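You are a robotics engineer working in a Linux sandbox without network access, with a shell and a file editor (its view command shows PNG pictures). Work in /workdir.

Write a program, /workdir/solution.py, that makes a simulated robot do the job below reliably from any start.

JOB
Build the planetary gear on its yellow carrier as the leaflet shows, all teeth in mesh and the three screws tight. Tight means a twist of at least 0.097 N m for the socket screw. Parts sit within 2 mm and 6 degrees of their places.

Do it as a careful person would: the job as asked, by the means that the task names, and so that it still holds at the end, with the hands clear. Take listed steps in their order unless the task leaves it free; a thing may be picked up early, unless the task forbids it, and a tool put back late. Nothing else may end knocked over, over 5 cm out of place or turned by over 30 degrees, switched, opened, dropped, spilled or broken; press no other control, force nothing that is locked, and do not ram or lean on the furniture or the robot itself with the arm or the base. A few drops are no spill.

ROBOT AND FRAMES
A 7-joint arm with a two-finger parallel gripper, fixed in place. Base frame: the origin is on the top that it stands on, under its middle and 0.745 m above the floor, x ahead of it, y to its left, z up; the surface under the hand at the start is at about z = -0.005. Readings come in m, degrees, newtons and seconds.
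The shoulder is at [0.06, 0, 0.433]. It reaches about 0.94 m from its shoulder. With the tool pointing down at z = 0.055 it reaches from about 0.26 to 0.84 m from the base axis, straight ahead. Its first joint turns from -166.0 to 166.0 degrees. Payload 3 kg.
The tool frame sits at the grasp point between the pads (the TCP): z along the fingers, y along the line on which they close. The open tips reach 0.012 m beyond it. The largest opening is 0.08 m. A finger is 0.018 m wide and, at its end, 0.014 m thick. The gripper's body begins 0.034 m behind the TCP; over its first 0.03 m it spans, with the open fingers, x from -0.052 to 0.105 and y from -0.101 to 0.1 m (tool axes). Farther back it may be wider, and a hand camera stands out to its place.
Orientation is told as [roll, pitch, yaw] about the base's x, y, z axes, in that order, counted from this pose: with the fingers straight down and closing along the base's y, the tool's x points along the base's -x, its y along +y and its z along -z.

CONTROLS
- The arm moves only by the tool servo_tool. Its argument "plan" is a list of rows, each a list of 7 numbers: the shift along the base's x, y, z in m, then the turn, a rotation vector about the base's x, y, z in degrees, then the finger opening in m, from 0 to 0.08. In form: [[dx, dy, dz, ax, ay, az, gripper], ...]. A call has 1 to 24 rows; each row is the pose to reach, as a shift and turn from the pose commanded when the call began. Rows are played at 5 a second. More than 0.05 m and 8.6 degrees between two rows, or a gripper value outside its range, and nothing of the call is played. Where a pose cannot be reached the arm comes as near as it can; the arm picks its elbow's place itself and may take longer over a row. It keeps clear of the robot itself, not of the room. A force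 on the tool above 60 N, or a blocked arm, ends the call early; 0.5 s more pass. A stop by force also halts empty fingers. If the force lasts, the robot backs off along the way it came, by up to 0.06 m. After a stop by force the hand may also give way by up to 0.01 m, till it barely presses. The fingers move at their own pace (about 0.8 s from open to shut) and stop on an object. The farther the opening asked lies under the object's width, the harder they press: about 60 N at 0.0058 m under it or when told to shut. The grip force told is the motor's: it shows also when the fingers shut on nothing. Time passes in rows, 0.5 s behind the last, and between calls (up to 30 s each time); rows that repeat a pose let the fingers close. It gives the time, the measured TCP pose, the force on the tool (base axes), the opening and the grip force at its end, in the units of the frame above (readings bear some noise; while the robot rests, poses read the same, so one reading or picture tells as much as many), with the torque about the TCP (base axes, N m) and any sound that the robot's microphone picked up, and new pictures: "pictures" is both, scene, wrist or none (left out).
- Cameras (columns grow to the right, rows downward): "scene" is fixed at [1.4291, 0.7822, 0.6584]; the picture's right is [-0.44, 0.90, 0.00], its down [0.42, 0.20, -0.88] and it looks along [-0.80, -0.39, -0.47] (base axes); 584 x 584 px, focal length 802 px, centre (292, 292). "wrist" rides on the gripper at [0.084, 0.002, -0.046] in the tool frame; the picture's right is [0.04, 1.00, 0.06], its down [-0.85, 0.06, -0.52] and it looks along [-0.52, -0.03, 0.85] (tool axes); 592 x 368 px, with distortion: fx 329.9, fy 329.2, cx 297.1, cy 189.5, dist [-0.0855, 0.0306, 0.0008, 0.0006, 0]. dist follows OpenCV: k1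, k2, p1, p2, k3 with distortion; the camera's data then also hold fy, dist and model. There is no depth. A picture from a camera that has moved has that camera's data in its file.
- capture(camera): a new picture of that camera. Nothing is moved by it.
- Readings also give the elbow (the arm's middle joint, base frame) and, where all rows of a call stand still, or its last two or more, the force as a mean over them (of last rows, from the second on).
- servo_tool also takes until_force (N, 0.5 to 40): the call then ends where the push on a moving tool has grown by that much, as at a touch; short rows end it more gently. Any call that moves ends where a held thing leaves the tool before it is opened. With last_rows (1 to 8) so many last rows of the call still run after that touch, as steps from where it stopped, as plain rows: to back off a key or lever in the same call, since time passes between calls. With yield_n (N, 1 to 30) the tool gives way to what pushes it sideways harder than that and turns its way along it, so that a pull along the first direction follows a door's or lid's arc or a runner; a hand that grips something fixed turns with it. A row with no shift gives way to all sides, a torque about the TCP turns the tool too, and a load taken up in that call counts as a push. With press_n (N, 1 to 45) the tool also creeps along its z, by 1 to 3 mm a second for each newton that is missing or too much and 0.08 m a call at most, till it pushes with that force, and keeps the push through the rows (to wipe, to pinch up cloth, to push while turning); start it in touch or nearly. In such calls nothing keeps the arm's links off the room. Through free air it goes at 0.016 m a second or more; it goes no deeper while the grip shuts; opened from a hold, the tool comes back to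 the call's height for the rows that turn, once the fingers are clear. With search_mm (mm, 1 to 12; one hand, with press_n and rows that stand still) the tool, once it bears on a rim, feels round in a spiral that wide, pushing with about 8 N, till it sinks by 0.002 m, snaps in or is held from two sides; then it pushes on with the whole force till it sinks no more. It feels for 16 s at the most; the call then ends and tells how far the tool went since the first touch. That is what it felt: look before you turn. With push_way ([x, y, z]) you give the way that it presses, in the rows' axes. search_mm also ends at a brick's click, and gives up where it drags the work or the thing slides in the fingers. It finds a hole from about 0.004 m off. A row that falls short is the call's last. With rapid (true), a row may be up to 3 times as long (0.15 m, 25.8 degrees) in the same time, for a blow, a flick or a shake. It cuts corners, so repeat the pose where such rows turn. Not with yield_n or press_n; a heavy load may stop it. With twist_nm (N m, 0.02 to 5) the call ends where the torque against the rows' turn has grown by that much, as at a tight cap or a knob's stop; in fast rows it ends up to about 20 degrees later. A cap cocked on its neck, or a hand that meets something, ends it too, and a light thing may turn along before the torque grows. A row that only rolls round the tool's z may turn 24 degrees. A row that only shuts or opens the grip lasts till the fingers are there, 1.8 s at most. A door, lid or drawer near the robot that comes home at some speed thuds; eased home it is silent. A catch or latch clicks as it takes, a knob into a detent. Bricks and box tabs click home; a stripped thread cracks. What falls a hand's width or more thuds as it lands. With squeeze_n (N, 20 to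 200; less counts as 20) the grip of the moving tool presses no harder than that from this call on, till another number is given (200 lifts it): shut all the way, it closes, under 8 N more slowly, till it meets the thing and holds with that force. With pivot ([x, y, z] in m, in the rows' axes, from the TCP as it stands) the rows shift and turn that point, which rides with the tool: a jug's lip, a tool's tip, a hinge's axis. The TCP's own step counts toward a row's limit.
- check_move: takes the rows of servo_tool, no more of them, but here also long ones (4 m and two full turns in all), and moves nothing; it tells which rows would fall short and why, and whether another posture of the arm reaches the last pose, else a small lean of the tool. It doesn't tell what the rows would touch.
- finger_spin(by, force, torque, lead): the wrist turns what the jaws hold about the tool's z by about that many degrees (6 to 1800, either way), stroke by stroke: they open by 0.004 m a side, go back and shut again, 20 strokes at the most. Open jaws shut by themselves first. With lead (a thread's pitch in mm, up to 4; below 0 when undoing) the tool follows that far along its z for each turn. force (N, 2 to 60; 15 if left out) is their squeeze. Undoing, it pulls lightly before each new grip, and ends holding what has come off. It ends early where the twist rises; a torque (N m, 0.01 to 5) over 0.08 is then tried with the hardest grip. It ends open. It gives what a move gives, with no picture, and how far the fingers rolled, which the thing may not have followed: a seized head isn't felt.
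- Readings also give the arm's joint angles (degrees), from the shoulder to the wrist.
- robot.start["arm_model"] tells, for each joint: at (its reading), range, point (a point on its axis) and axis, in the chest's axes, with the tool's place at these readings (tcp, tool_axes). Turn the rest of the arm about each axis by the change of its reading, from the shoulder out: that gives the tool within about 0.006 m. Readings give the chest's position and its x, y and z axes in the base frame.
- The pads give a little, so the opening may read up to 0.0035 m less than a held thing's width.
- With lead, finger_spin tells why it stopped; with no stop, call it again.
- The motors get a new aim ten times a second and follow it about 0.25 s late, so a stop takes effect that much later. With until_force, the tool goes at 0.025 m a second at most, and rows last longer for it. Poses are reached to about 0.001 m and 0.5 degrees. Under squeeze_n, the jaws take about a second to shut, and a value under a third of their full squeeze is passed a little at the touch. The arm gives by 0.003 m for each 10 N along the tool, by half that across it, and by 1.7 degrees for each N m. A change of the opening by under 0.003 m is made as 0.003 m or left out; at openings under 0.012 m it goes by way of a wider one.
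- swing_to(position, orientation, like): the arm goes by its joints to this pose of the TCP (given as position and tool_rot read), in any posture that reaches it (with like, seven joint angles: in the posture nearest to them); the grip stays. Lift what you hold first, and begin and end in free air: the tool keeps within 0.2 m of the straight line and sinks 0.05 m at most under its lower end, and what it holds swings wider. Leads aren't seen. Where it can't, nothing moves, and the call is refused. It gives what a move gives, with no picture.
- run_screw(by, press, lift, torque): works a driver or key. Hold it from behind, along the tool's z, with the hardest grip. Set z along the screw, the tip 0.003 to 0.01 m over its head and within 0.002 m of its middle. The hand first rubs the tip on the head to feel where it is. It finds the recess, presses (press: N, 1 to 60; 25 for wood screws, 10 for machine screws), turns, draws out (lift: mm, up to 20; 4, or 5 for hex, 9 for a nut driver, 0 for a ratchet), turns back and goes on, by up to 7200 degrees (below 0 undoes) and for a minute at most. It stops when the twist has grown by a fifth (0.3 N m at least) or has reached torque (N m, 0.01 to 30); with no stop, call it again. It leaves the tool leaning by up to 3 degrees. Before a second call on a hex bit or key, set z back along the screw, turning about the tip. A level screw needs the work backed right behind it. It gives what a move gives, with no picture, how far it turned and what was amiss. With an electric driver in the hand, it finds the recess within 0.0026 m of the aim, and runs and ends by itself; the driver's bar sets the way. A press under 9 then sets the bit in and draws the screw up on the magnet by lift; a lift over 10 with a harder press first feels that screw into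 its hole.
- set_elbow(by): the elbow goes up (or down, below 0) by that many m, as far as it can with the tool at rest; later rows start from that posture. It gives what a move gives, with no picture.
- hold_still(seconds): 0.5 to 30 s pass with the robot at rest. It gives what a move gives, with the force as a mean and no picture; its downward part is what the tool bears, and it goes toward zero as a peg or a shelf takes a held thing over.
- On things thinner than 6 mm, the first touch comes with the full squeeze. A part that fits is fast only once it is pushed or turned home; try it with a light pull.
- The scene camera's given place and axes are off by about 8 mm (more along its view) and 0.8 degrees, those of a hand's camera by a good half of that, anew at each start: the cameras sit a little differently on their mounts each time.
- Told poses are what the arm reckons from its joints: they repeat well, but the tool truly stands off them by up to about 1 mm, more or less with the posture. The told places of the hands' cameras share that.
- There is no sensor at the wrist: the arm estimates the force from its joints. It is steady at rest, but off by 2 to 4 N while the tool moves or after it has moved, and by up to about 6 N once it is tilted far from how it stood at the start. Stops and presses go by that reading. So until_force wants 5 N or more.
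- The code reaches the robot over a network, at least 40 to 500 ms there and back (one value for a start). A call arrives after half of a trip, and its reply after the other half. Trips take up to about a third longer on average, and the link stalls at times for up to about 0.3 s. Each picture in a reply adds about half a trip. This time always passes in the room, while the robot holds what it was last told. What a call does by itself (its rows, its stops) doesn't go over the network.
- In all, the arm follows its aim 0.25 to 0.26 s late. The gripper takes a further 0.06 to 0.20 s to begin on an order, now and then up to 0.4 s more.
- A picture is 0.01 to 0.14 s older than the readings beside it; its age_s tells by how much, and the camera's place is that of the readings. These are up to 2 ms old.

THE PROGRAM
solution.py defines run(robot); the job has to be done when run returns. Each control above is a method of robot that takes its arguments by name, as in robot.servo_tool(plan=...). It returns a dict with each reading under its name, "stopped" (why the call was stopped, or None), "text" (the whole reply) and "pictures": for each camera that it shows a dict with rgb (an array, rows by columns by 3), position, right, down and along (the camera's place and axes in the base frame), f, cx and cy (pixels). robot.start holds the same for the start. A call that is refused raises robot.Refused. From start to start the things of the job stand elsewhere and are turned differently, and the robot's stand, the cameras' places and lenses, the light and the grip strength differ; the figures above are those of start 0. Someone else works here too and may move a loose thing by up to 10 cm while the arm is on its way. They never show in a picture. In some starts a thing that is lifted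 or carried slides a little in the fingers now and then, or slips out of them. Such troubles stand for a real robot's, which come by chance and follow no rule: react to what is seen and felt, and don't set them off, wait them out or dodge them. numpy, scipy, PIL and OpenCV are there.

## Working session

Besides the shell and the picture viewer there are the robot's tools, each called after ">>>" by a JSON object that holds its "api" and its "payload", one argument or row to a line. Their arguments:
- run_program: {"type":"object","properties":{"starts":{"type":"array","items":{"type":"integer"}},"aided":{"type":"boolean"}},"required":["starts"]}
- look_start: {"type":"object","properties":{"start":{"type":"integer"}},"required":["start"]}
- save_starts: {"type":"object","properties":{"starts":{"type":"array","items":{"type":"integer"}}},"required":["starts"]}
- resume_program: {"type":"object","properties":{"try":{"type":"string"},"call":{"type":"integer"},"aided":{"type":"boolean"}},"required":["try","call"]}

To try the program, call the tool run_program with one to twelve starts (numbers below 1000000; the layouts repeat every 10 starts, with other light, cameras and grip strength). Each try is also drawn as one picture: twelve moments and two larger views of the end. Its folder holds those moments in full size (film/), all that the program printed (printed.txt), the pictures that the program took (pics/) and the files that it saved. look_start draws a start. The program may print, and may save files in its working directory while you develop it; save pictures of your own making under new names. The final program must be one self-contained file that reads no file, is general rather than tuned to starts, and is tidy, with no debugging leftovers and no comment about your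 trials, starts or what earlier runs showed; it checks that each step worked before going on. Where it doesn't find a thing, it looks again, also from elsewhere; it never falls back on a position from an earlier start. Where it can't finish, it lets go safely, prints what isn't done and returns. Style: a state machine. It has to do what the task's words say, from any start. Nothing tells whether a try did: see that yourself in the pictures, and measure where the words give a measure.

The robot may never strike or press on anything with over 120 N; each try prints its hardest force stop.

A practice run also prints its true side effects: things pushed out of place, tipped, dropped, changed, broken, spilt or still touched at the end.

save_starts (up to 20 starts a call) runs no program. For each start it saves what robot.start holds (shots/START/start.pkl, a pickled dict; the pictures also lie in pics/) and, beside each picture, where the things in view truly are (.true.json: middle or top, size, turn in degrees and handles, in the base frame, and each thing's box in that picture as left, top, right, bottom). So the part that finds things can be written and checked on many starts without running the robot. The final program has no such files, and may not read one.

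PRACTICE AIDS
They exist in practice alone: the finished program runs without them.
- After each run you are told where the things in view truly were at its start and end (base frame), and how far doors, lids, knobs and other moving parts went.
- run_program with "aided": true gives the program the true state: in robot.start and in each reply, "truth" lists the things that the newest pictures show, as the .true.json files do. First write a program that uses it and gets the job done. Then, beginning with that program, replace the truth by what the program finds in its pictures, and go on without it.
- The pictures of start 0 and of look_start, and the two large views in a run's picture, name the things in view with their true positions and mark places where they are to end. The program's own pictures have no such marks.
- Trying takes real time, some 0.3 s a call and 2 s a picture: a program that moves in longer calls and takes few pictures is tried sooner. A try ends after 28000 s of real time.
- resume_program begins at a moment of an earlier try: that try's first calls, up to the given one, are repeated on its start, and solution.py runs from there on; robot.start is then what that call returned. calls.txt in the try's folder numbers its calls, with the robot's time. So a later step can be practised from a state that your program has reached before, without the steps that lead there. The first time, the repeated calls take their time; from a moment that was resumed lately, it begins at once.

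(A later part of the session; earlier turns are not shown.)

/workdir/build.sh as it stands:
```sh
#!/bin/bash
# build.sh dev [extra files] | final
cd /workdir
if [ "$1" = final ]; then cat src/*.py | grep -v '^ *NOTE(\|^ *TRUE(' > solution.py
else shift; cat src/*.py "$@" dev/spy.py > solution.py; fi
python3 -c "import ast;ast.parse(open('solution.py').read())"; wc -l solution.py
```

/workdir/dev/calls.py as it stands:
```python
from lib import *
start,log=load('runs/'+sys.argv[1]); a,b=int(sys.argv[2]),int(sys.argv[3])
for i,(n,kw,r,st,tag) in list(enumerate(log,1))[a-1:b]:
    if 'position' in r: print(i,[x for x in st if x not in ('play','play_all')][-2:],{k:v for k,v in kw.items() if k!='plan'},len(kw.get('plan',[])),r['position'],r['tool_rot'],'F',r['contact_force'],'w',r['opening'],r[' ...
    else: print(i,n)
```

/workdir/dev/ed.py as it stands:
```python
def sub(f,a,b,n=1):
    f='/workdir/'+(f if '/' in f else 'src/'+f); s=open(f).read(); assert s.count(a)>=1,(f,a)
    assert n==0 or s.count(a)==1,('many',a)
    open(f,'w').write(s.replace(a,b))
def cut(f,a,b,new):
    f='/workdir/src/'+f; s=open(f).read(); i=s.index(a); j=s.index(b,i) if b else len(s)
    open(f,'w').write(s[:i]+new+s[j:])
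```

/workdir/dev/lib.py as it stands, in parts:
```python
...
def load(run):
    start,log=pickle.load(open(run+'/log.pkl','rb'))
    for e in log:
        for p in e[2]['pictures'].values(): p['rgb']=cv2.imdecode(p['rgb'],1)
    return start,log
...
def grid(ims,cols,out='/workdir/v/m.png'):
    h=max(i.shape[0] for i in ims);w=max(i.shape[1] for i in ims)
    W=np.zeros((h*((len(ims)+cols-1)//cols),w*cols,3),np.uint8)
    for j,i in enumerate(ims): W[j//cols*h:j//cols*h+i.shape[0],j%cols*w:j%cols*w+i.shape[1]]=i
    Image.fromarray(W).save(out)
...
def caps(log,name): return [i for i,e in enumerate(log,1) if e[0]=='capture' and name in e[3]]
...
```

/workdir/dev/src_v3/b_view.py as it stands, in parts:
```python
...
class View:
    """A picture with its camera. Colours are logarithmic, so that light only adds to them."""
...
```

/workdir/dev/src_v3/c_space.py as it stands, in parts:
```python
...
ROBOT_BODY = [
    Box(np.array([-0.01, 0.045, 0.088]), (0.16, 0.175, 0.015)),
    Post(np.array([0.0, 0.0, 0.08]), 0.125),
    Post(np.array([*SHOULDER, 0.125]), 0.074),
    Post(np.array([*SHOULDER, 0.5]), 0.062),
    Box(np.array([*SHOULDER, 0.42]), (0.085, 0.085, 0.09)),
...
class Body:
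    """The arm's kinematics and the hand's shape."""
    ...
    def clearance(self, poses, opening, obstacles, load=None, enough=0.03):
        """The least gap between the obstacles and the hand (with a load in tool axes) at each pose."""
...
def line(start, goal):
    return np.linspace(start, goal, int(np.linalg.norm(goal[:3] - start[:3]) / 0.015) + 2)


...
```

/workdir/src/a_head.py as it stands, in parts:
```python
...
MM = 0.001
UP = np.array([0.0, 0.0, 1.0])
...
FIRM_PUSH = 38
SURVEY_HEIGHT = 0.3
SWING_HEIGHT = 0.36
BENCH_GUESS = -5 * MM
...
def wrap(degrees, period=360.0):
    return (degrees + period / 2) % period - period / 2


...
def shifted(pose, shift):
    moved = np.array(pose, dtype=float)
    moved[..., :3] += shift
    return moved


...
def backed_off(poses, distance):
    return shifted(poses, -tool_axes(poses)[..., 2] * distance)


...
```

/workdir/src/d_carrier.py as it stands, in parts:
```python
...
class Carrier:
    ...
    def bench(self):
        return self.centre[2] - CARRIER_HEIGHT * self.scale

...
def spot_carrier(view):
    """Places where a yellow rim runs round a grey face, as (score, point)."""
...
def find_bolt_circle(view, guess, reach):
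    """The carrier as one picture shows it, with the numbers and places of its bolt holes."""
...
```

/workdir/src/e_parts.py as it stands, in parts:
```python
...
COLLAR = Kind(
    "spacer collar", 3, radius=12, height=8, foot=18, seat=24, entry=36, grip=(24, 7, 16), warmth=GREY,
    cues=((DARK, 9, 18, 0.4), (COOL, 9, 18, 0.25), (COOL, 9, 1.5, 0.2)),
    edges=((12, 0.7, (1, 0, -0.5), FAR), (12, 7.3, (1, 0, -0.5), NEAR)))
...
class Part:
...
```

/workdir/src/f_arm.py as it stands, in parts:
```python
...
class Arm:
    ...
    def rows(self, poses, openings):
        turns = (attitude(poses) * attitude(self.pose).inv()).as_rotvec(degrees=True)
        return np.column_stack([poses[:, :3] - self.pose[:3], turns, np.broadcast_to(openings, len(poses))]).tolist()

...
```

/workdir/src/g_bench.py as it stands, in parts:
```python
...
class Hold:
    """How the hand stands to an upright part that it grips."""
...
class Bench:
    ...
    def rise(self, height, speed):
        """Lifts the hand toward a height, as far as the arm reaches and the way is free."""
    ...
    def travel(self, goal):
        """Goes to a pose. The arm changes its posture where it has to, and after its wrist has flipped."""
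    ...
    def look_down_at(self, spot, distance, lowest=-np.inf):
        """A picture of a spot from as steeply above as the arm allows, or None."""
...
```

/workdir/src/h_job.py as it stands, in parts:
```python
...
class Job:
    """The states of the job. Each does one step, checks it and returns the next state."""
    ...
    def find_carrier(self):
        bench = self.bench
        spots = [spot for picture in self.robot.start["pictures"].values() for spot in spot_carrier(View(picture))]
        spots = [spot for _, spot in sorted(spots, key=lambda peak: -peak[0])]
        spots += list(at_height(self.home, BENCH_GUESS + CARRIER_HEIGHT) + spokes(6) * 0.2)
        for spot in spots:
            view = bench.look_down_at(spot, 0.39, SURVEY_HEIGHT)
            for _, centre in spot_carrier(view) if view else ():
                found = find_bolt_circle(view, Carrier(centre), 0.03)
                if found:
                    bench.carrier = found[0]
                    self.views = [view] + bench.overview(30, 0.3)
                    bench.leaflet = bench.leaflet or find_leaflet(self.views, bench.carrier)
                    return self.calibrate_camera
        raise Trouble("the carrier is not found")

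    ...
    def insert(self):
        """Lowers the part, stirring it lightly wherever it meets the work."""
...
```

```bash
cd /workdir && python3 dev/sm.py 038 -t | cut -c1-1400
```

```text
## 038_start53 Not done, because the arm does not reach the spacer collar: 2 x spacer collar not fitted; 1 x keeper plate not fitted; 3 x socket screw not tight
[215]bearing0 p6 !!226 the needle bearing is not in the fingers swing | [382]planet0 p12 i2.8 i2.7 i2.7 i2.7 i2.7 pushed(-0.0,-0.1,2.5) sync2.1 seat0.3 | [576]collar0 p38 !!584 the arm does not reach the spacer collar | [620]collar0 p38 !!628 the arm does not reach the spacer collar | [664]collar0 p50 !!672 the arm does not reach the spacer collar | [745]collar1 p50 !!753 the arm does not reach the spacer collar | [787]collar1 p50 !!795 the arm does not reach the spacer collar | [828]collar1 p50 !!836 the arm does not reach the spacer collar | [871]collar1 p50 !!879 the arm does not reach the spacer collar | [914]collar1 p50 !!922 the arm does not reach the spacer collar | [955]collar1 p50 !!963 the arm does not reach the spacer collar | [997]collar1 p50 !!1005 the arm does not reach the spacer collar
## 038_start70 
[608]keeper0 p-6 swing swing swing swing !!642 no free way is found swing swing swing swing swing swing swing swing !!661 no free way is found swing | [740]screw0 i-0.2 k0.5 p6.6 p0.0 t9x0:0.0 | [829]screw1 i-0.1 k0.7 p6.2 p0.3 t13x1:0.0 | [929]screw2 swing p-12 i-0.7 k0.5 p6.5 p0.2 t12x1:0.0
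## 038_start71 
[427]sun0 p24 !440 go stopped in row 5: the held thing left the tool; the commanded pose is {} !!440 a move ended early (stopped in row 5: the held thing left the tool; the commanded pose is now the meas | [570]collar0 !587 go stopped in row 8: the held thing left the tool; the commanded pose is {'heard': 'thud'} !!587 a move ended early (stopped in row 8: the held thing left the tool; the commanded pose is now the meas | [702]collar2 swing swing swing swing !!755 no free way is found | [858]screw0 p38 i0.4 k0.8 p5.7 p0.3 t13x0:0.0 | [956]screw1 p44 i-0.4 k0.6 p5.9 p0.6 t17x0:0.0 | [1062]screw2 p44 i0.0 k0.5 p6.0 p0.1 t12x2:0.0
## 038_start72 
[283]bearing2 z-4.1,a0.9,s0.1 !!289 the needle bearing is not where it was E0.24/0.1 | [485]sun0 swing p24 i-0.9 seat-0.3 | [723]screw0 p32 i0.4 k0.6 p5.4 p-0.0 t9x0:0.0 | [812]screw1 swing p38 i-0.5 k0.4 p5.6 p0.2 t11x0:0.0 | [921]screw2 p44 i-0.4 k0.3 p5.5 p0.3 t12x0:0.0
## 038_start74 
[646]screw0 p38 i-0.3 k0.4 p5.6 p0.4 t10x0:-14.5 | [732]screw1 p38 i-0.5 k0.3 p5.6 p0.5 t17x1:0.0 | [843]screw2 swing z-4.2,a1.0,s0.4 p44 swing swing swing p44 swing i0.2 k0.4 p5.6 p0.3 t14x0:0.0
## 038_start75 Not done, because the carrier is not found: 1 x thrust button not fitted; 3 x thrust washer not fitted; 3 x needle bearing not fitted; 3 x planet gear
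!!21 the carrier is not found !!43 the carrier is not found !!65 the carrier is not found !!87 the carrier is not found !!109 the carrier is not found !!131 the carrier is not found !!154 the carrier is not found
## 038_start76 
[177]washer2 i33.8 i0.4 seat0.3 | [599]keeper0 i2.2 i1.1 seat0.4 | [633]screw0 p-12 i0.9 k0.3 p6.0 p0.3 t15x2:0.0 | [742]screw1 swing p-12 p-12 i-0.1 k0.3 p6.1 p0.2 sync1.6 sync1.6 sync1.3 sync1.4 t14x2:0.0 | [875]screw2 swing p44 i0.2 k0.2 p6.0 p0.4 t15x1:0.0
## 038_start77 
[279]bearing2 i32.1 i0.3 seat0.6 | [632]screw0 i0.1 k0.3 p6.4 p0.1 t11x1:0.0 | [729]screw1 i0.5 k0.3 p6.4 p0.0 t10x1:0.0 | [824]screw2 swing p-12 i0.5 k0.6 p6.1 p0.3 t15x2:0.0
## 038_start78 
[70]button0 p-6 !80 probe {'out of reach, approached as far as the arm can': "row 7 (row 7: the arm would meet the rob !!80 a pose is out of reach | [164]washer0 !186 probe stopped in row 15: the force on the tool passed its limit at 64 N (the {} i1.5 seat0.2 | [406]planet1 !!418 the planet gear is not in the fingers | [534]sun0 swing swing p-12 i-0.5 seat-0.2 | [591]ring0 p32 i23.4 i19.0 i12.5 seat0.2,0.4,0.3 | [774]screw0 i0.0 swing k0.3 p5.2 p0.3 t16x2:0.0 | [899]screw1 p-6 i0.2 k0.3 p5.1 p0.3 t14x0:0.0 | [995]screw2 p32 i-0.9 k0.5 p5.0 p0.0 t10x0:0.0
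## 038_start79 
[140]washer1 !154 go stopped in row 4: the held thing left the tool; the commanded pose is {} !!154 a move ended early (stopped in row 4: the held thing left the tool; the commanded pose is now the meas | [204]washer1 i33.6 i1.6 seat0.3 | [240]washer2 z2.5,a1.0,s1.1 i1.5 seat0.4 | [275]bearing0 i28.2 i-0.8 seat0.5 | [378]planet0 !!390 the planet gear is not in the fingers | [472]planet1 p-12 i3.9 i3.8 i3.8 i3.8 i3.7 pushed(2.5,2.2,-4.6) car(2.5,0.9,-0.6) seat0.5 | [695]collar2 p32 i11.2 i1.0 seat0.3 | [734]keeper0 i8.1 i6.0 i5.9 i5.8 i5.3 pushed(1.5,1.5,-1.7) sync6.2 car(0.7,2.0,-3.4) seat0.5 | [775]screw0 p32 i-1.1 k0.7 p4.7 p0.2 t12x0:0.0 | [869]screw1 swing p50 i-0.7 k0.4 p4.8 p0.4 t16x1:0.0 | [988]screw2 p50 i0.2 k0.6 p4.7 p-0.1 t10x1:0.0
```

```bash
cd /workdir && cat > dev/x.py <<'E'
from lib import *
start,log=load('runs/038_start75')
ims=[cv2.resize(start['pictures']['scene']['rgb'],(368,368))]
for n,p in start['pictures'].items(): print(n,spot_carrier(View(p)))
for i in caps(log,'look_down_at')[:7]:
    v=View(log[i-1][2]['pictures']['wrist']); s=spot_carrier(v)
    print(i,s,[bool(find_bolt_circle(v,Carrier(c),0.03)) for _,c in s])
    ims.append(log[i-1][2]['pictures']['wrist']['rgb'])
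grid(ims[:2],2)
E
python3 dev/x.py
```

```text
scene [(0.88882005, array([ 0.556, -0.066,  0.015]))]
wrist []
3 [] []
6 [] []
9 [] []
12 [] []
15 [] []
18 [] []
21 [] []
```

View /workdir/v/m.png

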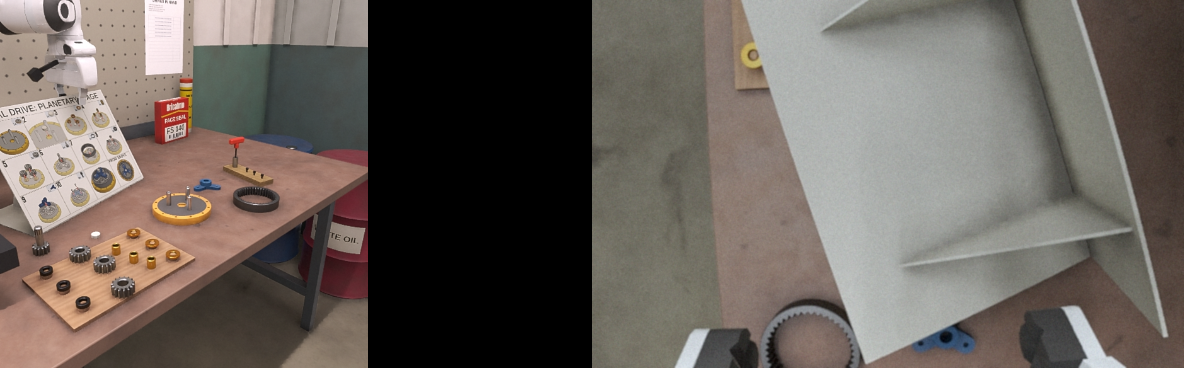

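```bash
cd /workdir && python3 dev/calls.py 038_start75 1 9 | cut -c1-150; python3 dev/calls.py 031_start55 1 3 | cut -c1-150; python3 - <<'E'
import sys; sys.path.insert(0,'dev')
from lib import *
for r in ('038_start75','031_start55'):
    start,log=load('runs/'+r); i=caps(log,'look_down_at')[0]; p=log[i-1][2]['pictures']['wrist']
    b=Body(start); print(start['position'],p['position'],p['along'],b.lens,b.lens_axes[:,2],p['f'])
for d in sorted(glob.glob('shots/*/start.pkl'))[:0]: pass
L=[]
for d in sorted(glob.glob('shots/*/start.pkl')):
    b=Body(pickle.load(open(d,'rb'))); L.append([*b.lens,*b.lens_axes[:,2]])
L=np.array(L); print(len(L),L.min(0),L.max(0))
E
```

```text
1 check_move
2 ['travel', 'go'] {} 11 [0.5775, -0.0786, 0.3195] [-0.1, 30.0, -0.1] F [-0.9, 0.5, -1.6] w 0.0801 0.1 
3 capture
4 check_move
5 ['travel', 'go'] {} 10 [0.7091, 0.238, 0.3195] [0.1, 30.0, -29.9] F [0.0, -2.2, -1.1] w 0.0801 0.0 
6 capture
7 check_move
8 ['travel', 'go'] {} 7 [0.609, 0.4116, 0.3191] [0.2, 30.0, -29.8] F [-0.1, -2.0, -1.0] w 0.0801 0.1 
9 capture
1 check_move
2 ['travel', 'go'] {} 11 [0.6021, -0.1402, 0.3122] [0.2, 40.1, 0.3] F [0.3, 2.1, 1.8] w 0.0801 0.0 
3 capture
[0.4961, 0.2594, 0.244] [ 0.5233 -0.0726  0.4033] [ 0.0825  0.0152 -0.9965] [ 0.089   0.0056 -0.0458] [-0.5702  0.0163  0.8213] 351.2
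[0.5083, 0.2335, 0.2869] [ 0.5693 -0.135   0.4043] [-0.0462  0.0556 -0.9974] [ 0.0844  0.0057 -0.0494] [-0.6074  0.0531  0.7927] 364.3
39 [ 0.0833 -0.0055 -0.0514 -0.6318 -0.0693  0.7748] [ 0.0954  0.0073 -0.045  -0.4881  0.0579  0.8717]
```

```bash
cd /workdir && ls runs/038_start75/film | head -14 | tr '\n' ' '; python3 - <<'E'
import sys; sys.path.insert(0,'dev')
from lib import *
fs=sorted(glob.glob('runs/038_start75/film/*'))
start,log=load('runs/038_start75')
ims=[cv2.resize(np.array(Image.open(f).convert('RGB')),(480,360)) for f in (fs[0],fs[1],fs[-1])]
ims+=[cv2.resize(p,(480,298)) for p in (start['pictures']['wrist']['rgb'],log[2][2]['pictures']['wrist']['rgb'],log[24][2]['pictures']['wrist']['rgb'])]
grid(ims,3)
E
```

```text
00_0s.png 01_13s.png 02_24s.png 03_36s.png 04_48s.png 05_59s.png 06_66s.png 07_77s.png 08_90s.png 09_102s.png 10_115s.png 11_128s.png 
```

View /workdir/v/m.png

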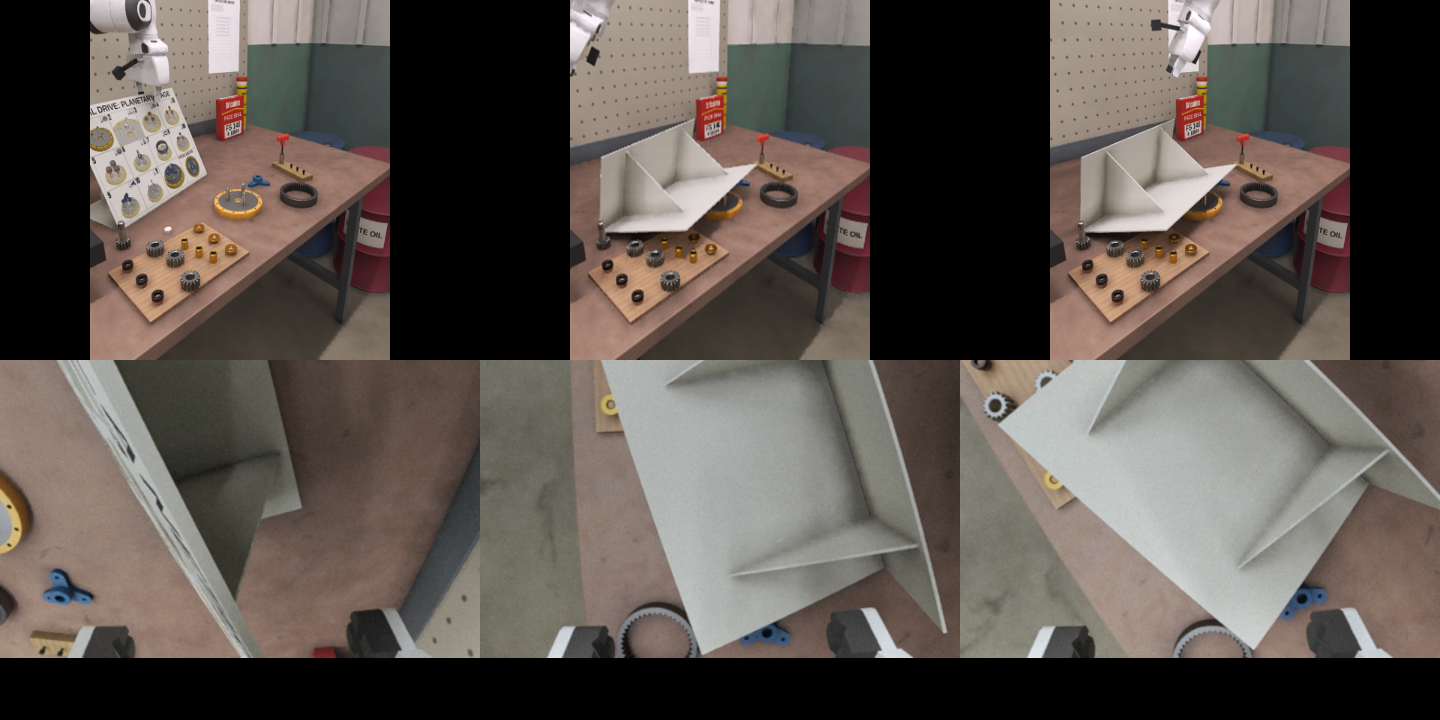

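```bash
cd /workdir && python3 - <<'E'
import sys; sys.path.insert(0,'dev')
from ed import *
sub('a_head.py','SURVEY_HEIGHT = 0.3\n','SURVEY_HEIGHT = 0.32  # the hand is clear of all that stands on the bench\n')
sub('h_job.py','''        for spot in spots:
            view = bench.look_down_at(spot, 0.39, SURVEY_HEIGHT)''','''        bench.rise(SURVEY_HEIGHT, 0.1)
        for spot in spots:
            view = bench.look_down_at(spot, 0.405, SURVEY_HEIGHT)''')
E
awk '$1>=576 && $1<=800' runs/038_start53/notes.txt | grep -v ' stock \| key \| elbow\| carrier \|measure' | cut -c1-330; grep '^80 \|^7[0-9] .*plan' runs/038_start78/notes.txt | cut -c1-400
```

```text
576 ===== spacer collar 0
576 plan 3.864 Hold(pitch=38, twist=0) [ 0.1827 0.0844 0.0297 12. 38. 0. ]
582 replan 3.832 Hold(pitch=38, twist=0) [ 0.1819 0.0842 0.0306 12. 38. 0. ]
584 ! run {'would fall short': "row 6, 8 (row 6: the arm would meet the robot's body; short by 0.003 m and 0.0 degrees; another posture of the arm reaches the last pose)"}
584 TROUBLE the arm does not reach the spacer collar
620 ===== spacer collar 0
620 plan 4.591 Hold(pitch=44, twist=0) [ 0.1829 0.0847 0.0295 -18. 44. 0. ]
626 replan 4.82 Hold(pitch=38, twist=0) [ 0.182 0.0841 0.0311 12. 38. 0. ]
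628 ! run {'would fall short': "row 6, 8 (row 6: the arm would meet the robot's body; short by 0.003 m and 0.0 degrees; another posture of the arm reaches the last pose)"}
628 TROUBLE the arm does not reach the spacer collar
664 ===== spacer collar 0
664 plan 4.97 Hold(pitch=50, twist=0) [ 0.178 0.0305 0.0292 -18. 50. 0. ]
670 replan 4.856 Hold(pitch=50, twist=0) [ 0.1774 0.0293 0.0307 -18. 50. 0. ]
672 ! run {'would fall short': "row 6, 7, 8 (row 6: the arm would meet the robot's body; short by 0.01 m and 0.0 degrees; no clear posture reaches the last pose from here; it does with the tool turned by [-9.0, 3.0, 11.0] degrees about the base axes)"}
672 TROUBLE the arm does not reach the spacer collar
708 ===== spacer collar 0
708 plan 5.884 Hold(pitch=38, twist=0) [ 0.1815 0.0856 0.0297 12. 38. 0. ]
714 replan 5.534 Hold(pitch=44, twist=0) [ 0.1833 0.0832 0.0309 -18. 44. 0. ]
719 grasped 22.53 [ 0.5511 -0.3093 -0.1671 -0.2 0. 0. ]
721 fitting 0.554 [ 0.5435 0.0482 0.0525 -19.34 44. 0. ] 0.0
732 inserted True [ 0.2585 -0.054 0.7234 -0.0569 0.2 -0.3 ]
742 seat [0.4687]
745 ===== spacer collar 1
745 plan 4.777 Hold(pitch=50, twist=0) [ 0.1783 0.0317 0.0292 -0. 50. 0. ]
751 replan 4.482 Hold(pitch=50, twist=0) [ 0.1778 0.0306 0.0308 0. 50. 0. ]
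753 ! run {'would fall short': "row 6, 7, 8 (row 6: the arm would meet the robot's body; short by 0.007 m and 0.0 degrees; no clear posture reaches the last pose from here; it does with the tool turned by [-10.0, 0.0, 11.0] degrees about the base axes)"}
753 TROUBLE the arm does not reach the spacer collar
772 ! look_down_at {'out of reach, approached as far as the arm can': 'row 1'}
787 ===== spacer collar 1
787 plan 5.408 Hold(pitch=50, twist=0) [ 0.1772 0.0313 0.0292 12. 50. 0. ]
793 replan 5.376 Hold(pitch=50, twist=0) [ 0.1778 0.0311 0.0312 12. 50. 0. ]
795 ! run {'would fall short': "row 6, 7 (row 6: the arm would meet the robot's body; short by 0.004 m and 0.0 degrees; another posture of the arm reaches the last pose)"}
795 TROUBLE the arm does not reach the spacer collar
70 stock planet gear [ 0.4222 -0.1917 0.0201] 0.99
70 stock planet gear [ 0.3722 -0.1517 0.0201] 0.98
70 stock planet gear [ 0.3297 -0.1192 0.0201] 0.97
70 plan 4.965 Hold(pitch=-6, twist=0) [ 0.2947 0.0391 0.0076 162. -6. 0. ]
76 replan 5 Hold(pitch=-6, twist=0) [ 0.2944 0.0406 0.0068 162. -6. 0. ]
80 ! probe {'out of reach, approached as far as the arm can': "row 7 (row 7: the arm would meet the robot's body; short by 0.004 m and 0.0 degrees)"}
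80 TROUBLE a pose is out of reach
```

```bash
cd /workdir && cat > dev/exp2.py <<'E'

def _map(self):
    import pickle
    b, arm = self.bench, self.arm
    b.rise(0.34, 0.1); out = []
    for yaw0, yaws, pitches in ((0, range(-60, 61, 12), (24, 32, 38, 44, 50, 56, 62, 68)), (170, range(120, 229, 12), (0, -6, -12, -18, -24, -30))):
        b.travel(np.array([0.36, 0.0, 0.34, yaw0, 40 if yaw0 == 0 else -10, 0]))
        b.travel(np.array([0.3, 0.0, 0.13, yaw0, 40 if yaw0 == 0 else -10, 0]))
        for xy in ((0.166, -0.023), (0.174, 0.031), (0.181, 0.084)):
            part = Part(COLLAR, np.array([*xy, 0.0225]), 0.94 * MM)
            for pitch in pitches:
                poses = Hold(pitch, 0).poses(part)
                for yaw in yaws:
                    pose = poses[np.abs(wrap(poses[:, 3] - yaw)).argmin()]
                    back = backed_off(pose, 0.07); over = shifted(pose, UP * 0.012)
                    way = np.vstack([np.linspace(arm.pose, back, 10), line(back, over), line(over, pose)])
                    r = self.robot.check_move(plan=arm.rows(way, 0.03))
                    out.append((xy, pitch, yaw, way, r.get('would fall short')))
    pickle.dump(out, open('map.pkl', 'wb'))
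Job.find_carrier = _map
E
./build.sh dev dev/exp2.py
```

```text
1848 solution.py
```

>>> {"api": "run_program", "payload": {
  "starts": [53],
  "aided": true
}}

```text
start 53: the program ran to its end; ended at 134 s after 455 calls; force stops 0; side effects: none; picture: runs/039_start53/film.png
truly, at the start (base frame, m): thrust washer middle [0.36, -0.05, 0.017], turned -4.0 degrees; thrust washer middle [0.368, 0.003, 0.017], turned -12.0 degrees; thrust washer middle [0.375, 0.057, 0.017], turned 1.0 degrees; needle bearing middle [0.291, -0.022, 0.015], turned 55.0 degrees; needle bearing middle [0.292, 0.023, 0.015], turned -69.0 degrees; needle bearing middle [0.3, 0.067, 0.015], turned 163.0 degrees; planet gear middle [0.231, -0.032, 0.015], turned -164.0 degrees; planet gear middle [0.239, 0.022, 0.015], turned 3.0 degrees; planet gear middle [0.261, 0.082, 0.015], turned -157.0 degrees; spacer collar middle [0.166, -0.023, 0.018], turned -8.0 degrees; spacer collar middle [0.174, 0.031, 0.018], turned -64.0 degrees; spacer collar middle [0.181, 0.084, 0.018], turned -8.0 degrees; thrust button middle [0.347, 0.152, 0.0], turned 32.0 degrees; sun gear middle [0.235, 0.204, 0.025], turned -5.0 degrees; ring gear middle [0.715, 0.057, 0.007], turned 6.0 degrees; keeper plate middle [0.716, 0.2, 0.006], turned -9.0 degrees
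truly, at the end (base frame, m): thrust washer middle [0.36, -0.05, 0.017], turned -4.0 degrees; thrust washer middle [0.368, 0.003, 0.017], turned -12.0 degrees; thrust washer middle [0.375, 0.057, 0.017], turned 1.0 degrees; needle bearing middle [0.291, -0.022, 0.015], turned 55.0 degrees; needle bearing middle [0.292, 0.023, 0.015], turned -69.0 degrees; needle bearing middle [0.3, 0.067, 0.015], turned 163.0 degrees; planet gear middle [0.231, -0.032, 0.015], turned -164.0 degrees; planet gear middle [0.239, 0.022, 0.015], turned 3.0 degrees; planet gear middle [0.261, 0.082, 0.015], turned -157.0 degrees; spacer collar middle [0.166, -0.023, 0.018], turned -8.0 degrees; spacer collar middle [0.174, 0.031, 0.018], turned -64.0 degrees; spacer collar middle [0.181, 0.084, 0.018], turned -8.0 degrees; thrust button middle [0.347, 0.152, 0.0], turned 32.0 degrees; sun gear middle [0.235, 0.204, 0.025], turned -5.0 degrees; ring gear middle [0.715, 0.057, 0.007], turned 6.0 degrees; keeper plate middle [0.716, 0.2, 0.006], turned -9.0 degrees
Not done, because None: 1 x thrust button not fitted; 3 x thrust washer not fitted; 3 x needle bearing not fitted; 3 x planet gear not fitted; 1 x sun gear not fitted; 1 x ring gear not fitted; 3 x spacer collar not fitted; 1 x keeper plate not fitted; 3 x socket screw not tight
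```

```bash
cd /workdir && cat > dev/x.py <<'E'
from lib import *
import re
start,log=load('runs/039_start53'); B=Body(start)
out=pickle.load(open('runs/039_start53/map.pkl','rb'))
last=None; row=[]
for xy,pitch,yaw,way,r in out+[(0,0,0,out[0][3],None)]:
    if (xy,pitch)!=last:
        if row: print(last[0][1],last[1],' '.join(row))
        row=[]; last=(xy,pitch)
    g=B.clearance(way[9:],0.03,ROBOT_BODY,enough=0.05).min()/MM
    row.append('%3d'%g+(' ' if not r else 'B' if 'body' in r else 'j'))
E
python3 dev/x.py
```

```text
-0.023 24 -16B -15B -15B -15B -15B -22B -26B -15B  -6B  -9B -14B
-0.023 32 -16B -16B -16B -15B  -9B -12B -16B -14B -16B -15B -12B
-0.023 38 -16B -15B -15B -15B  -6B -12B  -6B -11B -15B -15B -14B
-0.023 44 -16B -16B -16B -10B  -3B  -4B  -4B  -8B -16B -16B -16B
-0.023 50 -16B -16B -15B  -9B   3B   0B   0B  -9B -12B -16B -16B
-0.023 56 -16B -16B -13B  -7   13   11    7   -7B  -9B -15B -16B
-0.023 62 -16B -14B  -9B  -3   18   23   18   -3   -8B -16B -16B
-0.023 68 -15B -12B  -5B   1   23   25   19    1   -8B -10B -16B
0.031 24 -16B -16B -16B -15B  -7B -22B -14B -14B -15B -15B -16B
0.031 32 -16B -16B -16B -14B -12B -12B -12B  -9B -15B -16B -16B
0.031 38 -16B -16B -15B -11B  -6B  -6B  -6B  -7B -14B -15B -15B
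0.031 44 -16B -16B -16B  -9B   1B   0B   0B  -9B -10B -16B -16B
0.031 50 -16B -16B -15B  -4B  12B  11B  12B  -4B -15B -15B -16B
0.031 56 -16B -16B -12B   0   21   23   21    0  -11B -12B -16B
0.031 62 -16B -15B  -9B   4   26   31   26    4   -9B -14B -15B
0.031 68 -16B -14B  -5    9   27   33   31    9   -5  -10B -16B
0.084 24 -19B -16B -16B -15B  -2B  -2B  -2B  -9B -15B -16B -16B
0.084 32 -16B -16B -16B -11B   6    6B   6B  -7B -13B -16B -16B
0.084 38 -16B -16B -15B  -7   11   10    9B  -7B -11B -15B -15B
0.084 44 -16B -16B -16B  -2   16   15   14   -2  -14B -16B -16B
0.084 50 -16B -16B -13B   2   22   21   19    2   -9B -15B -16B
0.084 56 -16B -16B  -8    7   28   27   25    7   -8  -16B -15B
0.084 62 -16B -14B  -4   11   33   35   32   11   -4  -13B -14B
0.084 68 -16B -11B  -1   16   34   37   34   16   -1  -11B -14B
-0.023 0 -16j -16j -16j -16j  -6j -10j -16j -16j -16B -11B
-0.023 -6 -14j -14j -14j -16j  -9j -13j -14j -16j -16B  -7B
-0.023 -12 -13j -13j -12j  -8j -10j -14j -16j -16j -16B -16B
-0.023 -18 -14j -11j  -6j -10j  -9j -15j -11j -15j -16B -16B
-0.023 -24 -12j -10j -13j -15j  -7j  -9j  -7j -15j -16B -16B
-0.023 -30  -9B -15B -15j -13j  -5j  -2j  -5j -15j -16B -16B
0.031 0 -16j -16j -16j -13j  -9j -13j -19j -19j -16j -16j
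0.031 -6 -13j -15j -10j -12j -12j -16j -14j -16j -17j -24j
0.031 -12 -18j  -7j  -5j -16j  -6j -14j  -9j -16j -16j -16j
0.031 -18  -9j -15j -15j -15j  -6j  -9j  -4j -15j -16j -16j
0.031 -24 -14B -16B -15j -10j  -5j  -1j  -5j -15j -16j -16j
0.031 -30 -15B -15B -15j  -7j   2j   5j   2j -12j -15j -16B
0.084 0 -19j -10j  -9j -14j -19j -18j -16j -16j -16j -16j
0.084 -6 -20j -20j -14j -14j  -5j -15j  -8j -15j -16j -16j
0.084 -12 -20B -16B -16j -14j  -6j  -9j  -2j -16j -16j -16j
0.084 -18 -15B -15B -15B  -9j  -5j  -2j  -5j -15j -16j -16j
0.084 -24 -16B -15B -15B  -6j   1j   5j   1j -10j -15j -16j
0.084 -30 -15B -15B -14B  -8j   9j  12j   9j  -8j -15j -16B
```

```bash
cd /workdir && awk '$1>=608 && $1<=740' runs/038_start70/notes.txt | grep -v ' stock \| key \| elbow\| carrier \|measure' | sed "s/'would fall short': .row [0-9, ]*//; s/ (1 is at the shoulder)//; s/of the arm reaches the last pose//" | cut -c1-200 | awk '{k=$2 $3; if(k!=p||$2!="!")print; p=k}' | head -50
```

```text
608 ===== keeper plate 0
608 plan 2.26 Hold(pitch=-6, twist=45) [ 0.226 0.196 0.0196 165. -6. 0. ]
614 replan 2.18 Hold(pitch=-6, twist=15) [ 0.2258 0.1958 0.0191 167.4 -6. 0. ]
620 grasped 32.71 [-0.3606 -0.0225 0.7062 -0.2 -0.1 0.1 ]
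622 fitting 0.3543 [ 0.4374 0.2564 0.0752 185.8 -6. 0. ] 0.0
623 ! look_at_carrier {'out of reach, approached as far as the arm can': 'row 1'}
624 ! travel {(row 13: joint 5, 6 at its end; short by 0.009 m and 1.0 degrees; another posture )'}
636 ! swing_toward {(row 9: joint 5, 6 at its end; short by 0.011 m and 1.0 degrees; another posture )'}
642 swing [ 98.3 10.4 -62.1 148.9 -154.4 -33.1 26.7] [ 30.81 -1.281 0.5318 130.1 3.107 56.66 -156.2] True 0.03 0.03
642 swing [ 98.3 10.4 -62.1 148.9 -154.4 -33.1 26.7] [ 47.5 -11.28 -0.0092 142.7 0.0066 48.63 -119.7] True 0.03 0.03
642 swing [ 98.3 10.4 -62.1 148.9 -154.4 -33.1 26.7] [ 47.53 -11.27 -0.0038 142.6 0.0062 48.6 0.0526] True 0.03 0.03
642 swing [ 98.3 10.4 -62.1 148.9 -154.4 -33.1 26.7] [ 47.51 -11.29 -0.0066 142.7 0.0131 48.62 -89.98] True 0.03 0.03
642 TROUBLE no free way is found
645 ! swing_toward {(row 2: joint 5, 6 at its end; short by 0.015 m and 0.0 degrees; another posture )'}
649 swing [ 86.7 5.4 -47.6 148.1 -163.9 -32.8 37.7] [ 53.47 -3.465 -4.637 134.1 -32.1 63.9 -52.94] True 0.03 0.03
649 swing [ 86.7 5.4 -47.6 148.1 -163.9 -32.8 37.7] [ 47.53 -11.28 -0.0092 142.7 0.0066 48.63 -119.7] True 0.03 0.03
649 swing [ 86.7 5.4 -47.6 148.1 -163.9 -32.8 37.7] [ 47.57 -11.27 -0.0038 142.6 0.0062 48.6 0.0527] True 0.03 0.03
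649 swing [ 86.7 5.4 -47.6 148.1 -163.9 -32.8 37.7] [ 47.54 -11.29 -0.0066 142.7 0.0131 48.62 -89.98] True 0.03 0.03
650 ! travel {(row 9: joint 5, 6 at its end; short by 0.015 m and 5.0 degrees; another posture )'}
657 ! swing_toward {(row 2: joint 5, 6 at its end; short by 0.015 m and 0.0 degrees; another posture )'}
661 swing [ 86.7 5.4 -47.6 148.1 -163.9 -32.8 37.7] [ 53.47 -3.465 -4.637 134.1 -32.1 63.9 -52.94] True 0.03 0.03
661 swing [ 86.7 5.4 -47.6 148.1 -163.9 -32.8 37.7] [ 47.53 -11.28 -0.0092 142.7 0.0066 48.63 -119.7] True 0.03 0.03
661 swing [ 86.7 5.4 -47.6 148.1 -163.9 -32.8 37.7] [ 47.57 -11.27 -0.0038 142.6 0.0062 48.6 0.0527] True 0.03 0.03
661 swing [ 86.7 5.4 -47.6 148.1 -163.9 -32.8 37.7] [ 47.54 -11.29 -0.0066 142.7 0.0131 48.62 -89.98] True 0.03 0.03
661 TROUBLE no free way is found
662 ! back_away {(row 2: joint 5, 6 at its end; short by 0.01 m and 0.0 degrees; no clear posture reaches the last pose from here; it does with the tool turned by [15.0, -3.0, -2.0] degrees about the 
672 ! swing_toward {(row 7: joint 5, 6 at its end; short by 0.014 m and 0.0 degrees; another posture )'}
678 swing [ 93.7 7.1 -54.1 149.8 -159.6 -31.2 34.3] [ 53.47 -3.465 -4.637 134.1 -32.1 63.9 -52.94] True 0.03 0.03
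695 ! look_down_at {'out of reach, approached as far as the arm can': 'row 1'}
707 ===== keeper plate 0
707 plan 2.659 Hold(pitch=-12, twist=105) [ 0.2266 0.1983 0.0202 225. -12. 0. ]
713 replan 2.307 Hold(pitch=-12, twist=75) [ 0.2263 0.1976 0.0197 227.4 -12. 0. ]
719 grasped 33.18 [-0.0489 0.1507 -0.1164 0. 0.2 0. ]
721 fitting 0.6512 [ 0.4371 0.2588 0.0758 245.8 -12. 0. ] 0.0
729 inserted True [-0.0283 -0.0671 -0.2161 0.0544 0. -0.1 ]
739 seat [0.5363]
740 ===== socket screw 0
740 plan 0.6967 Hold(pitch=0, twist=0) [ -0.0102 0.4178 0.0344 144. 0. 0. ]
```

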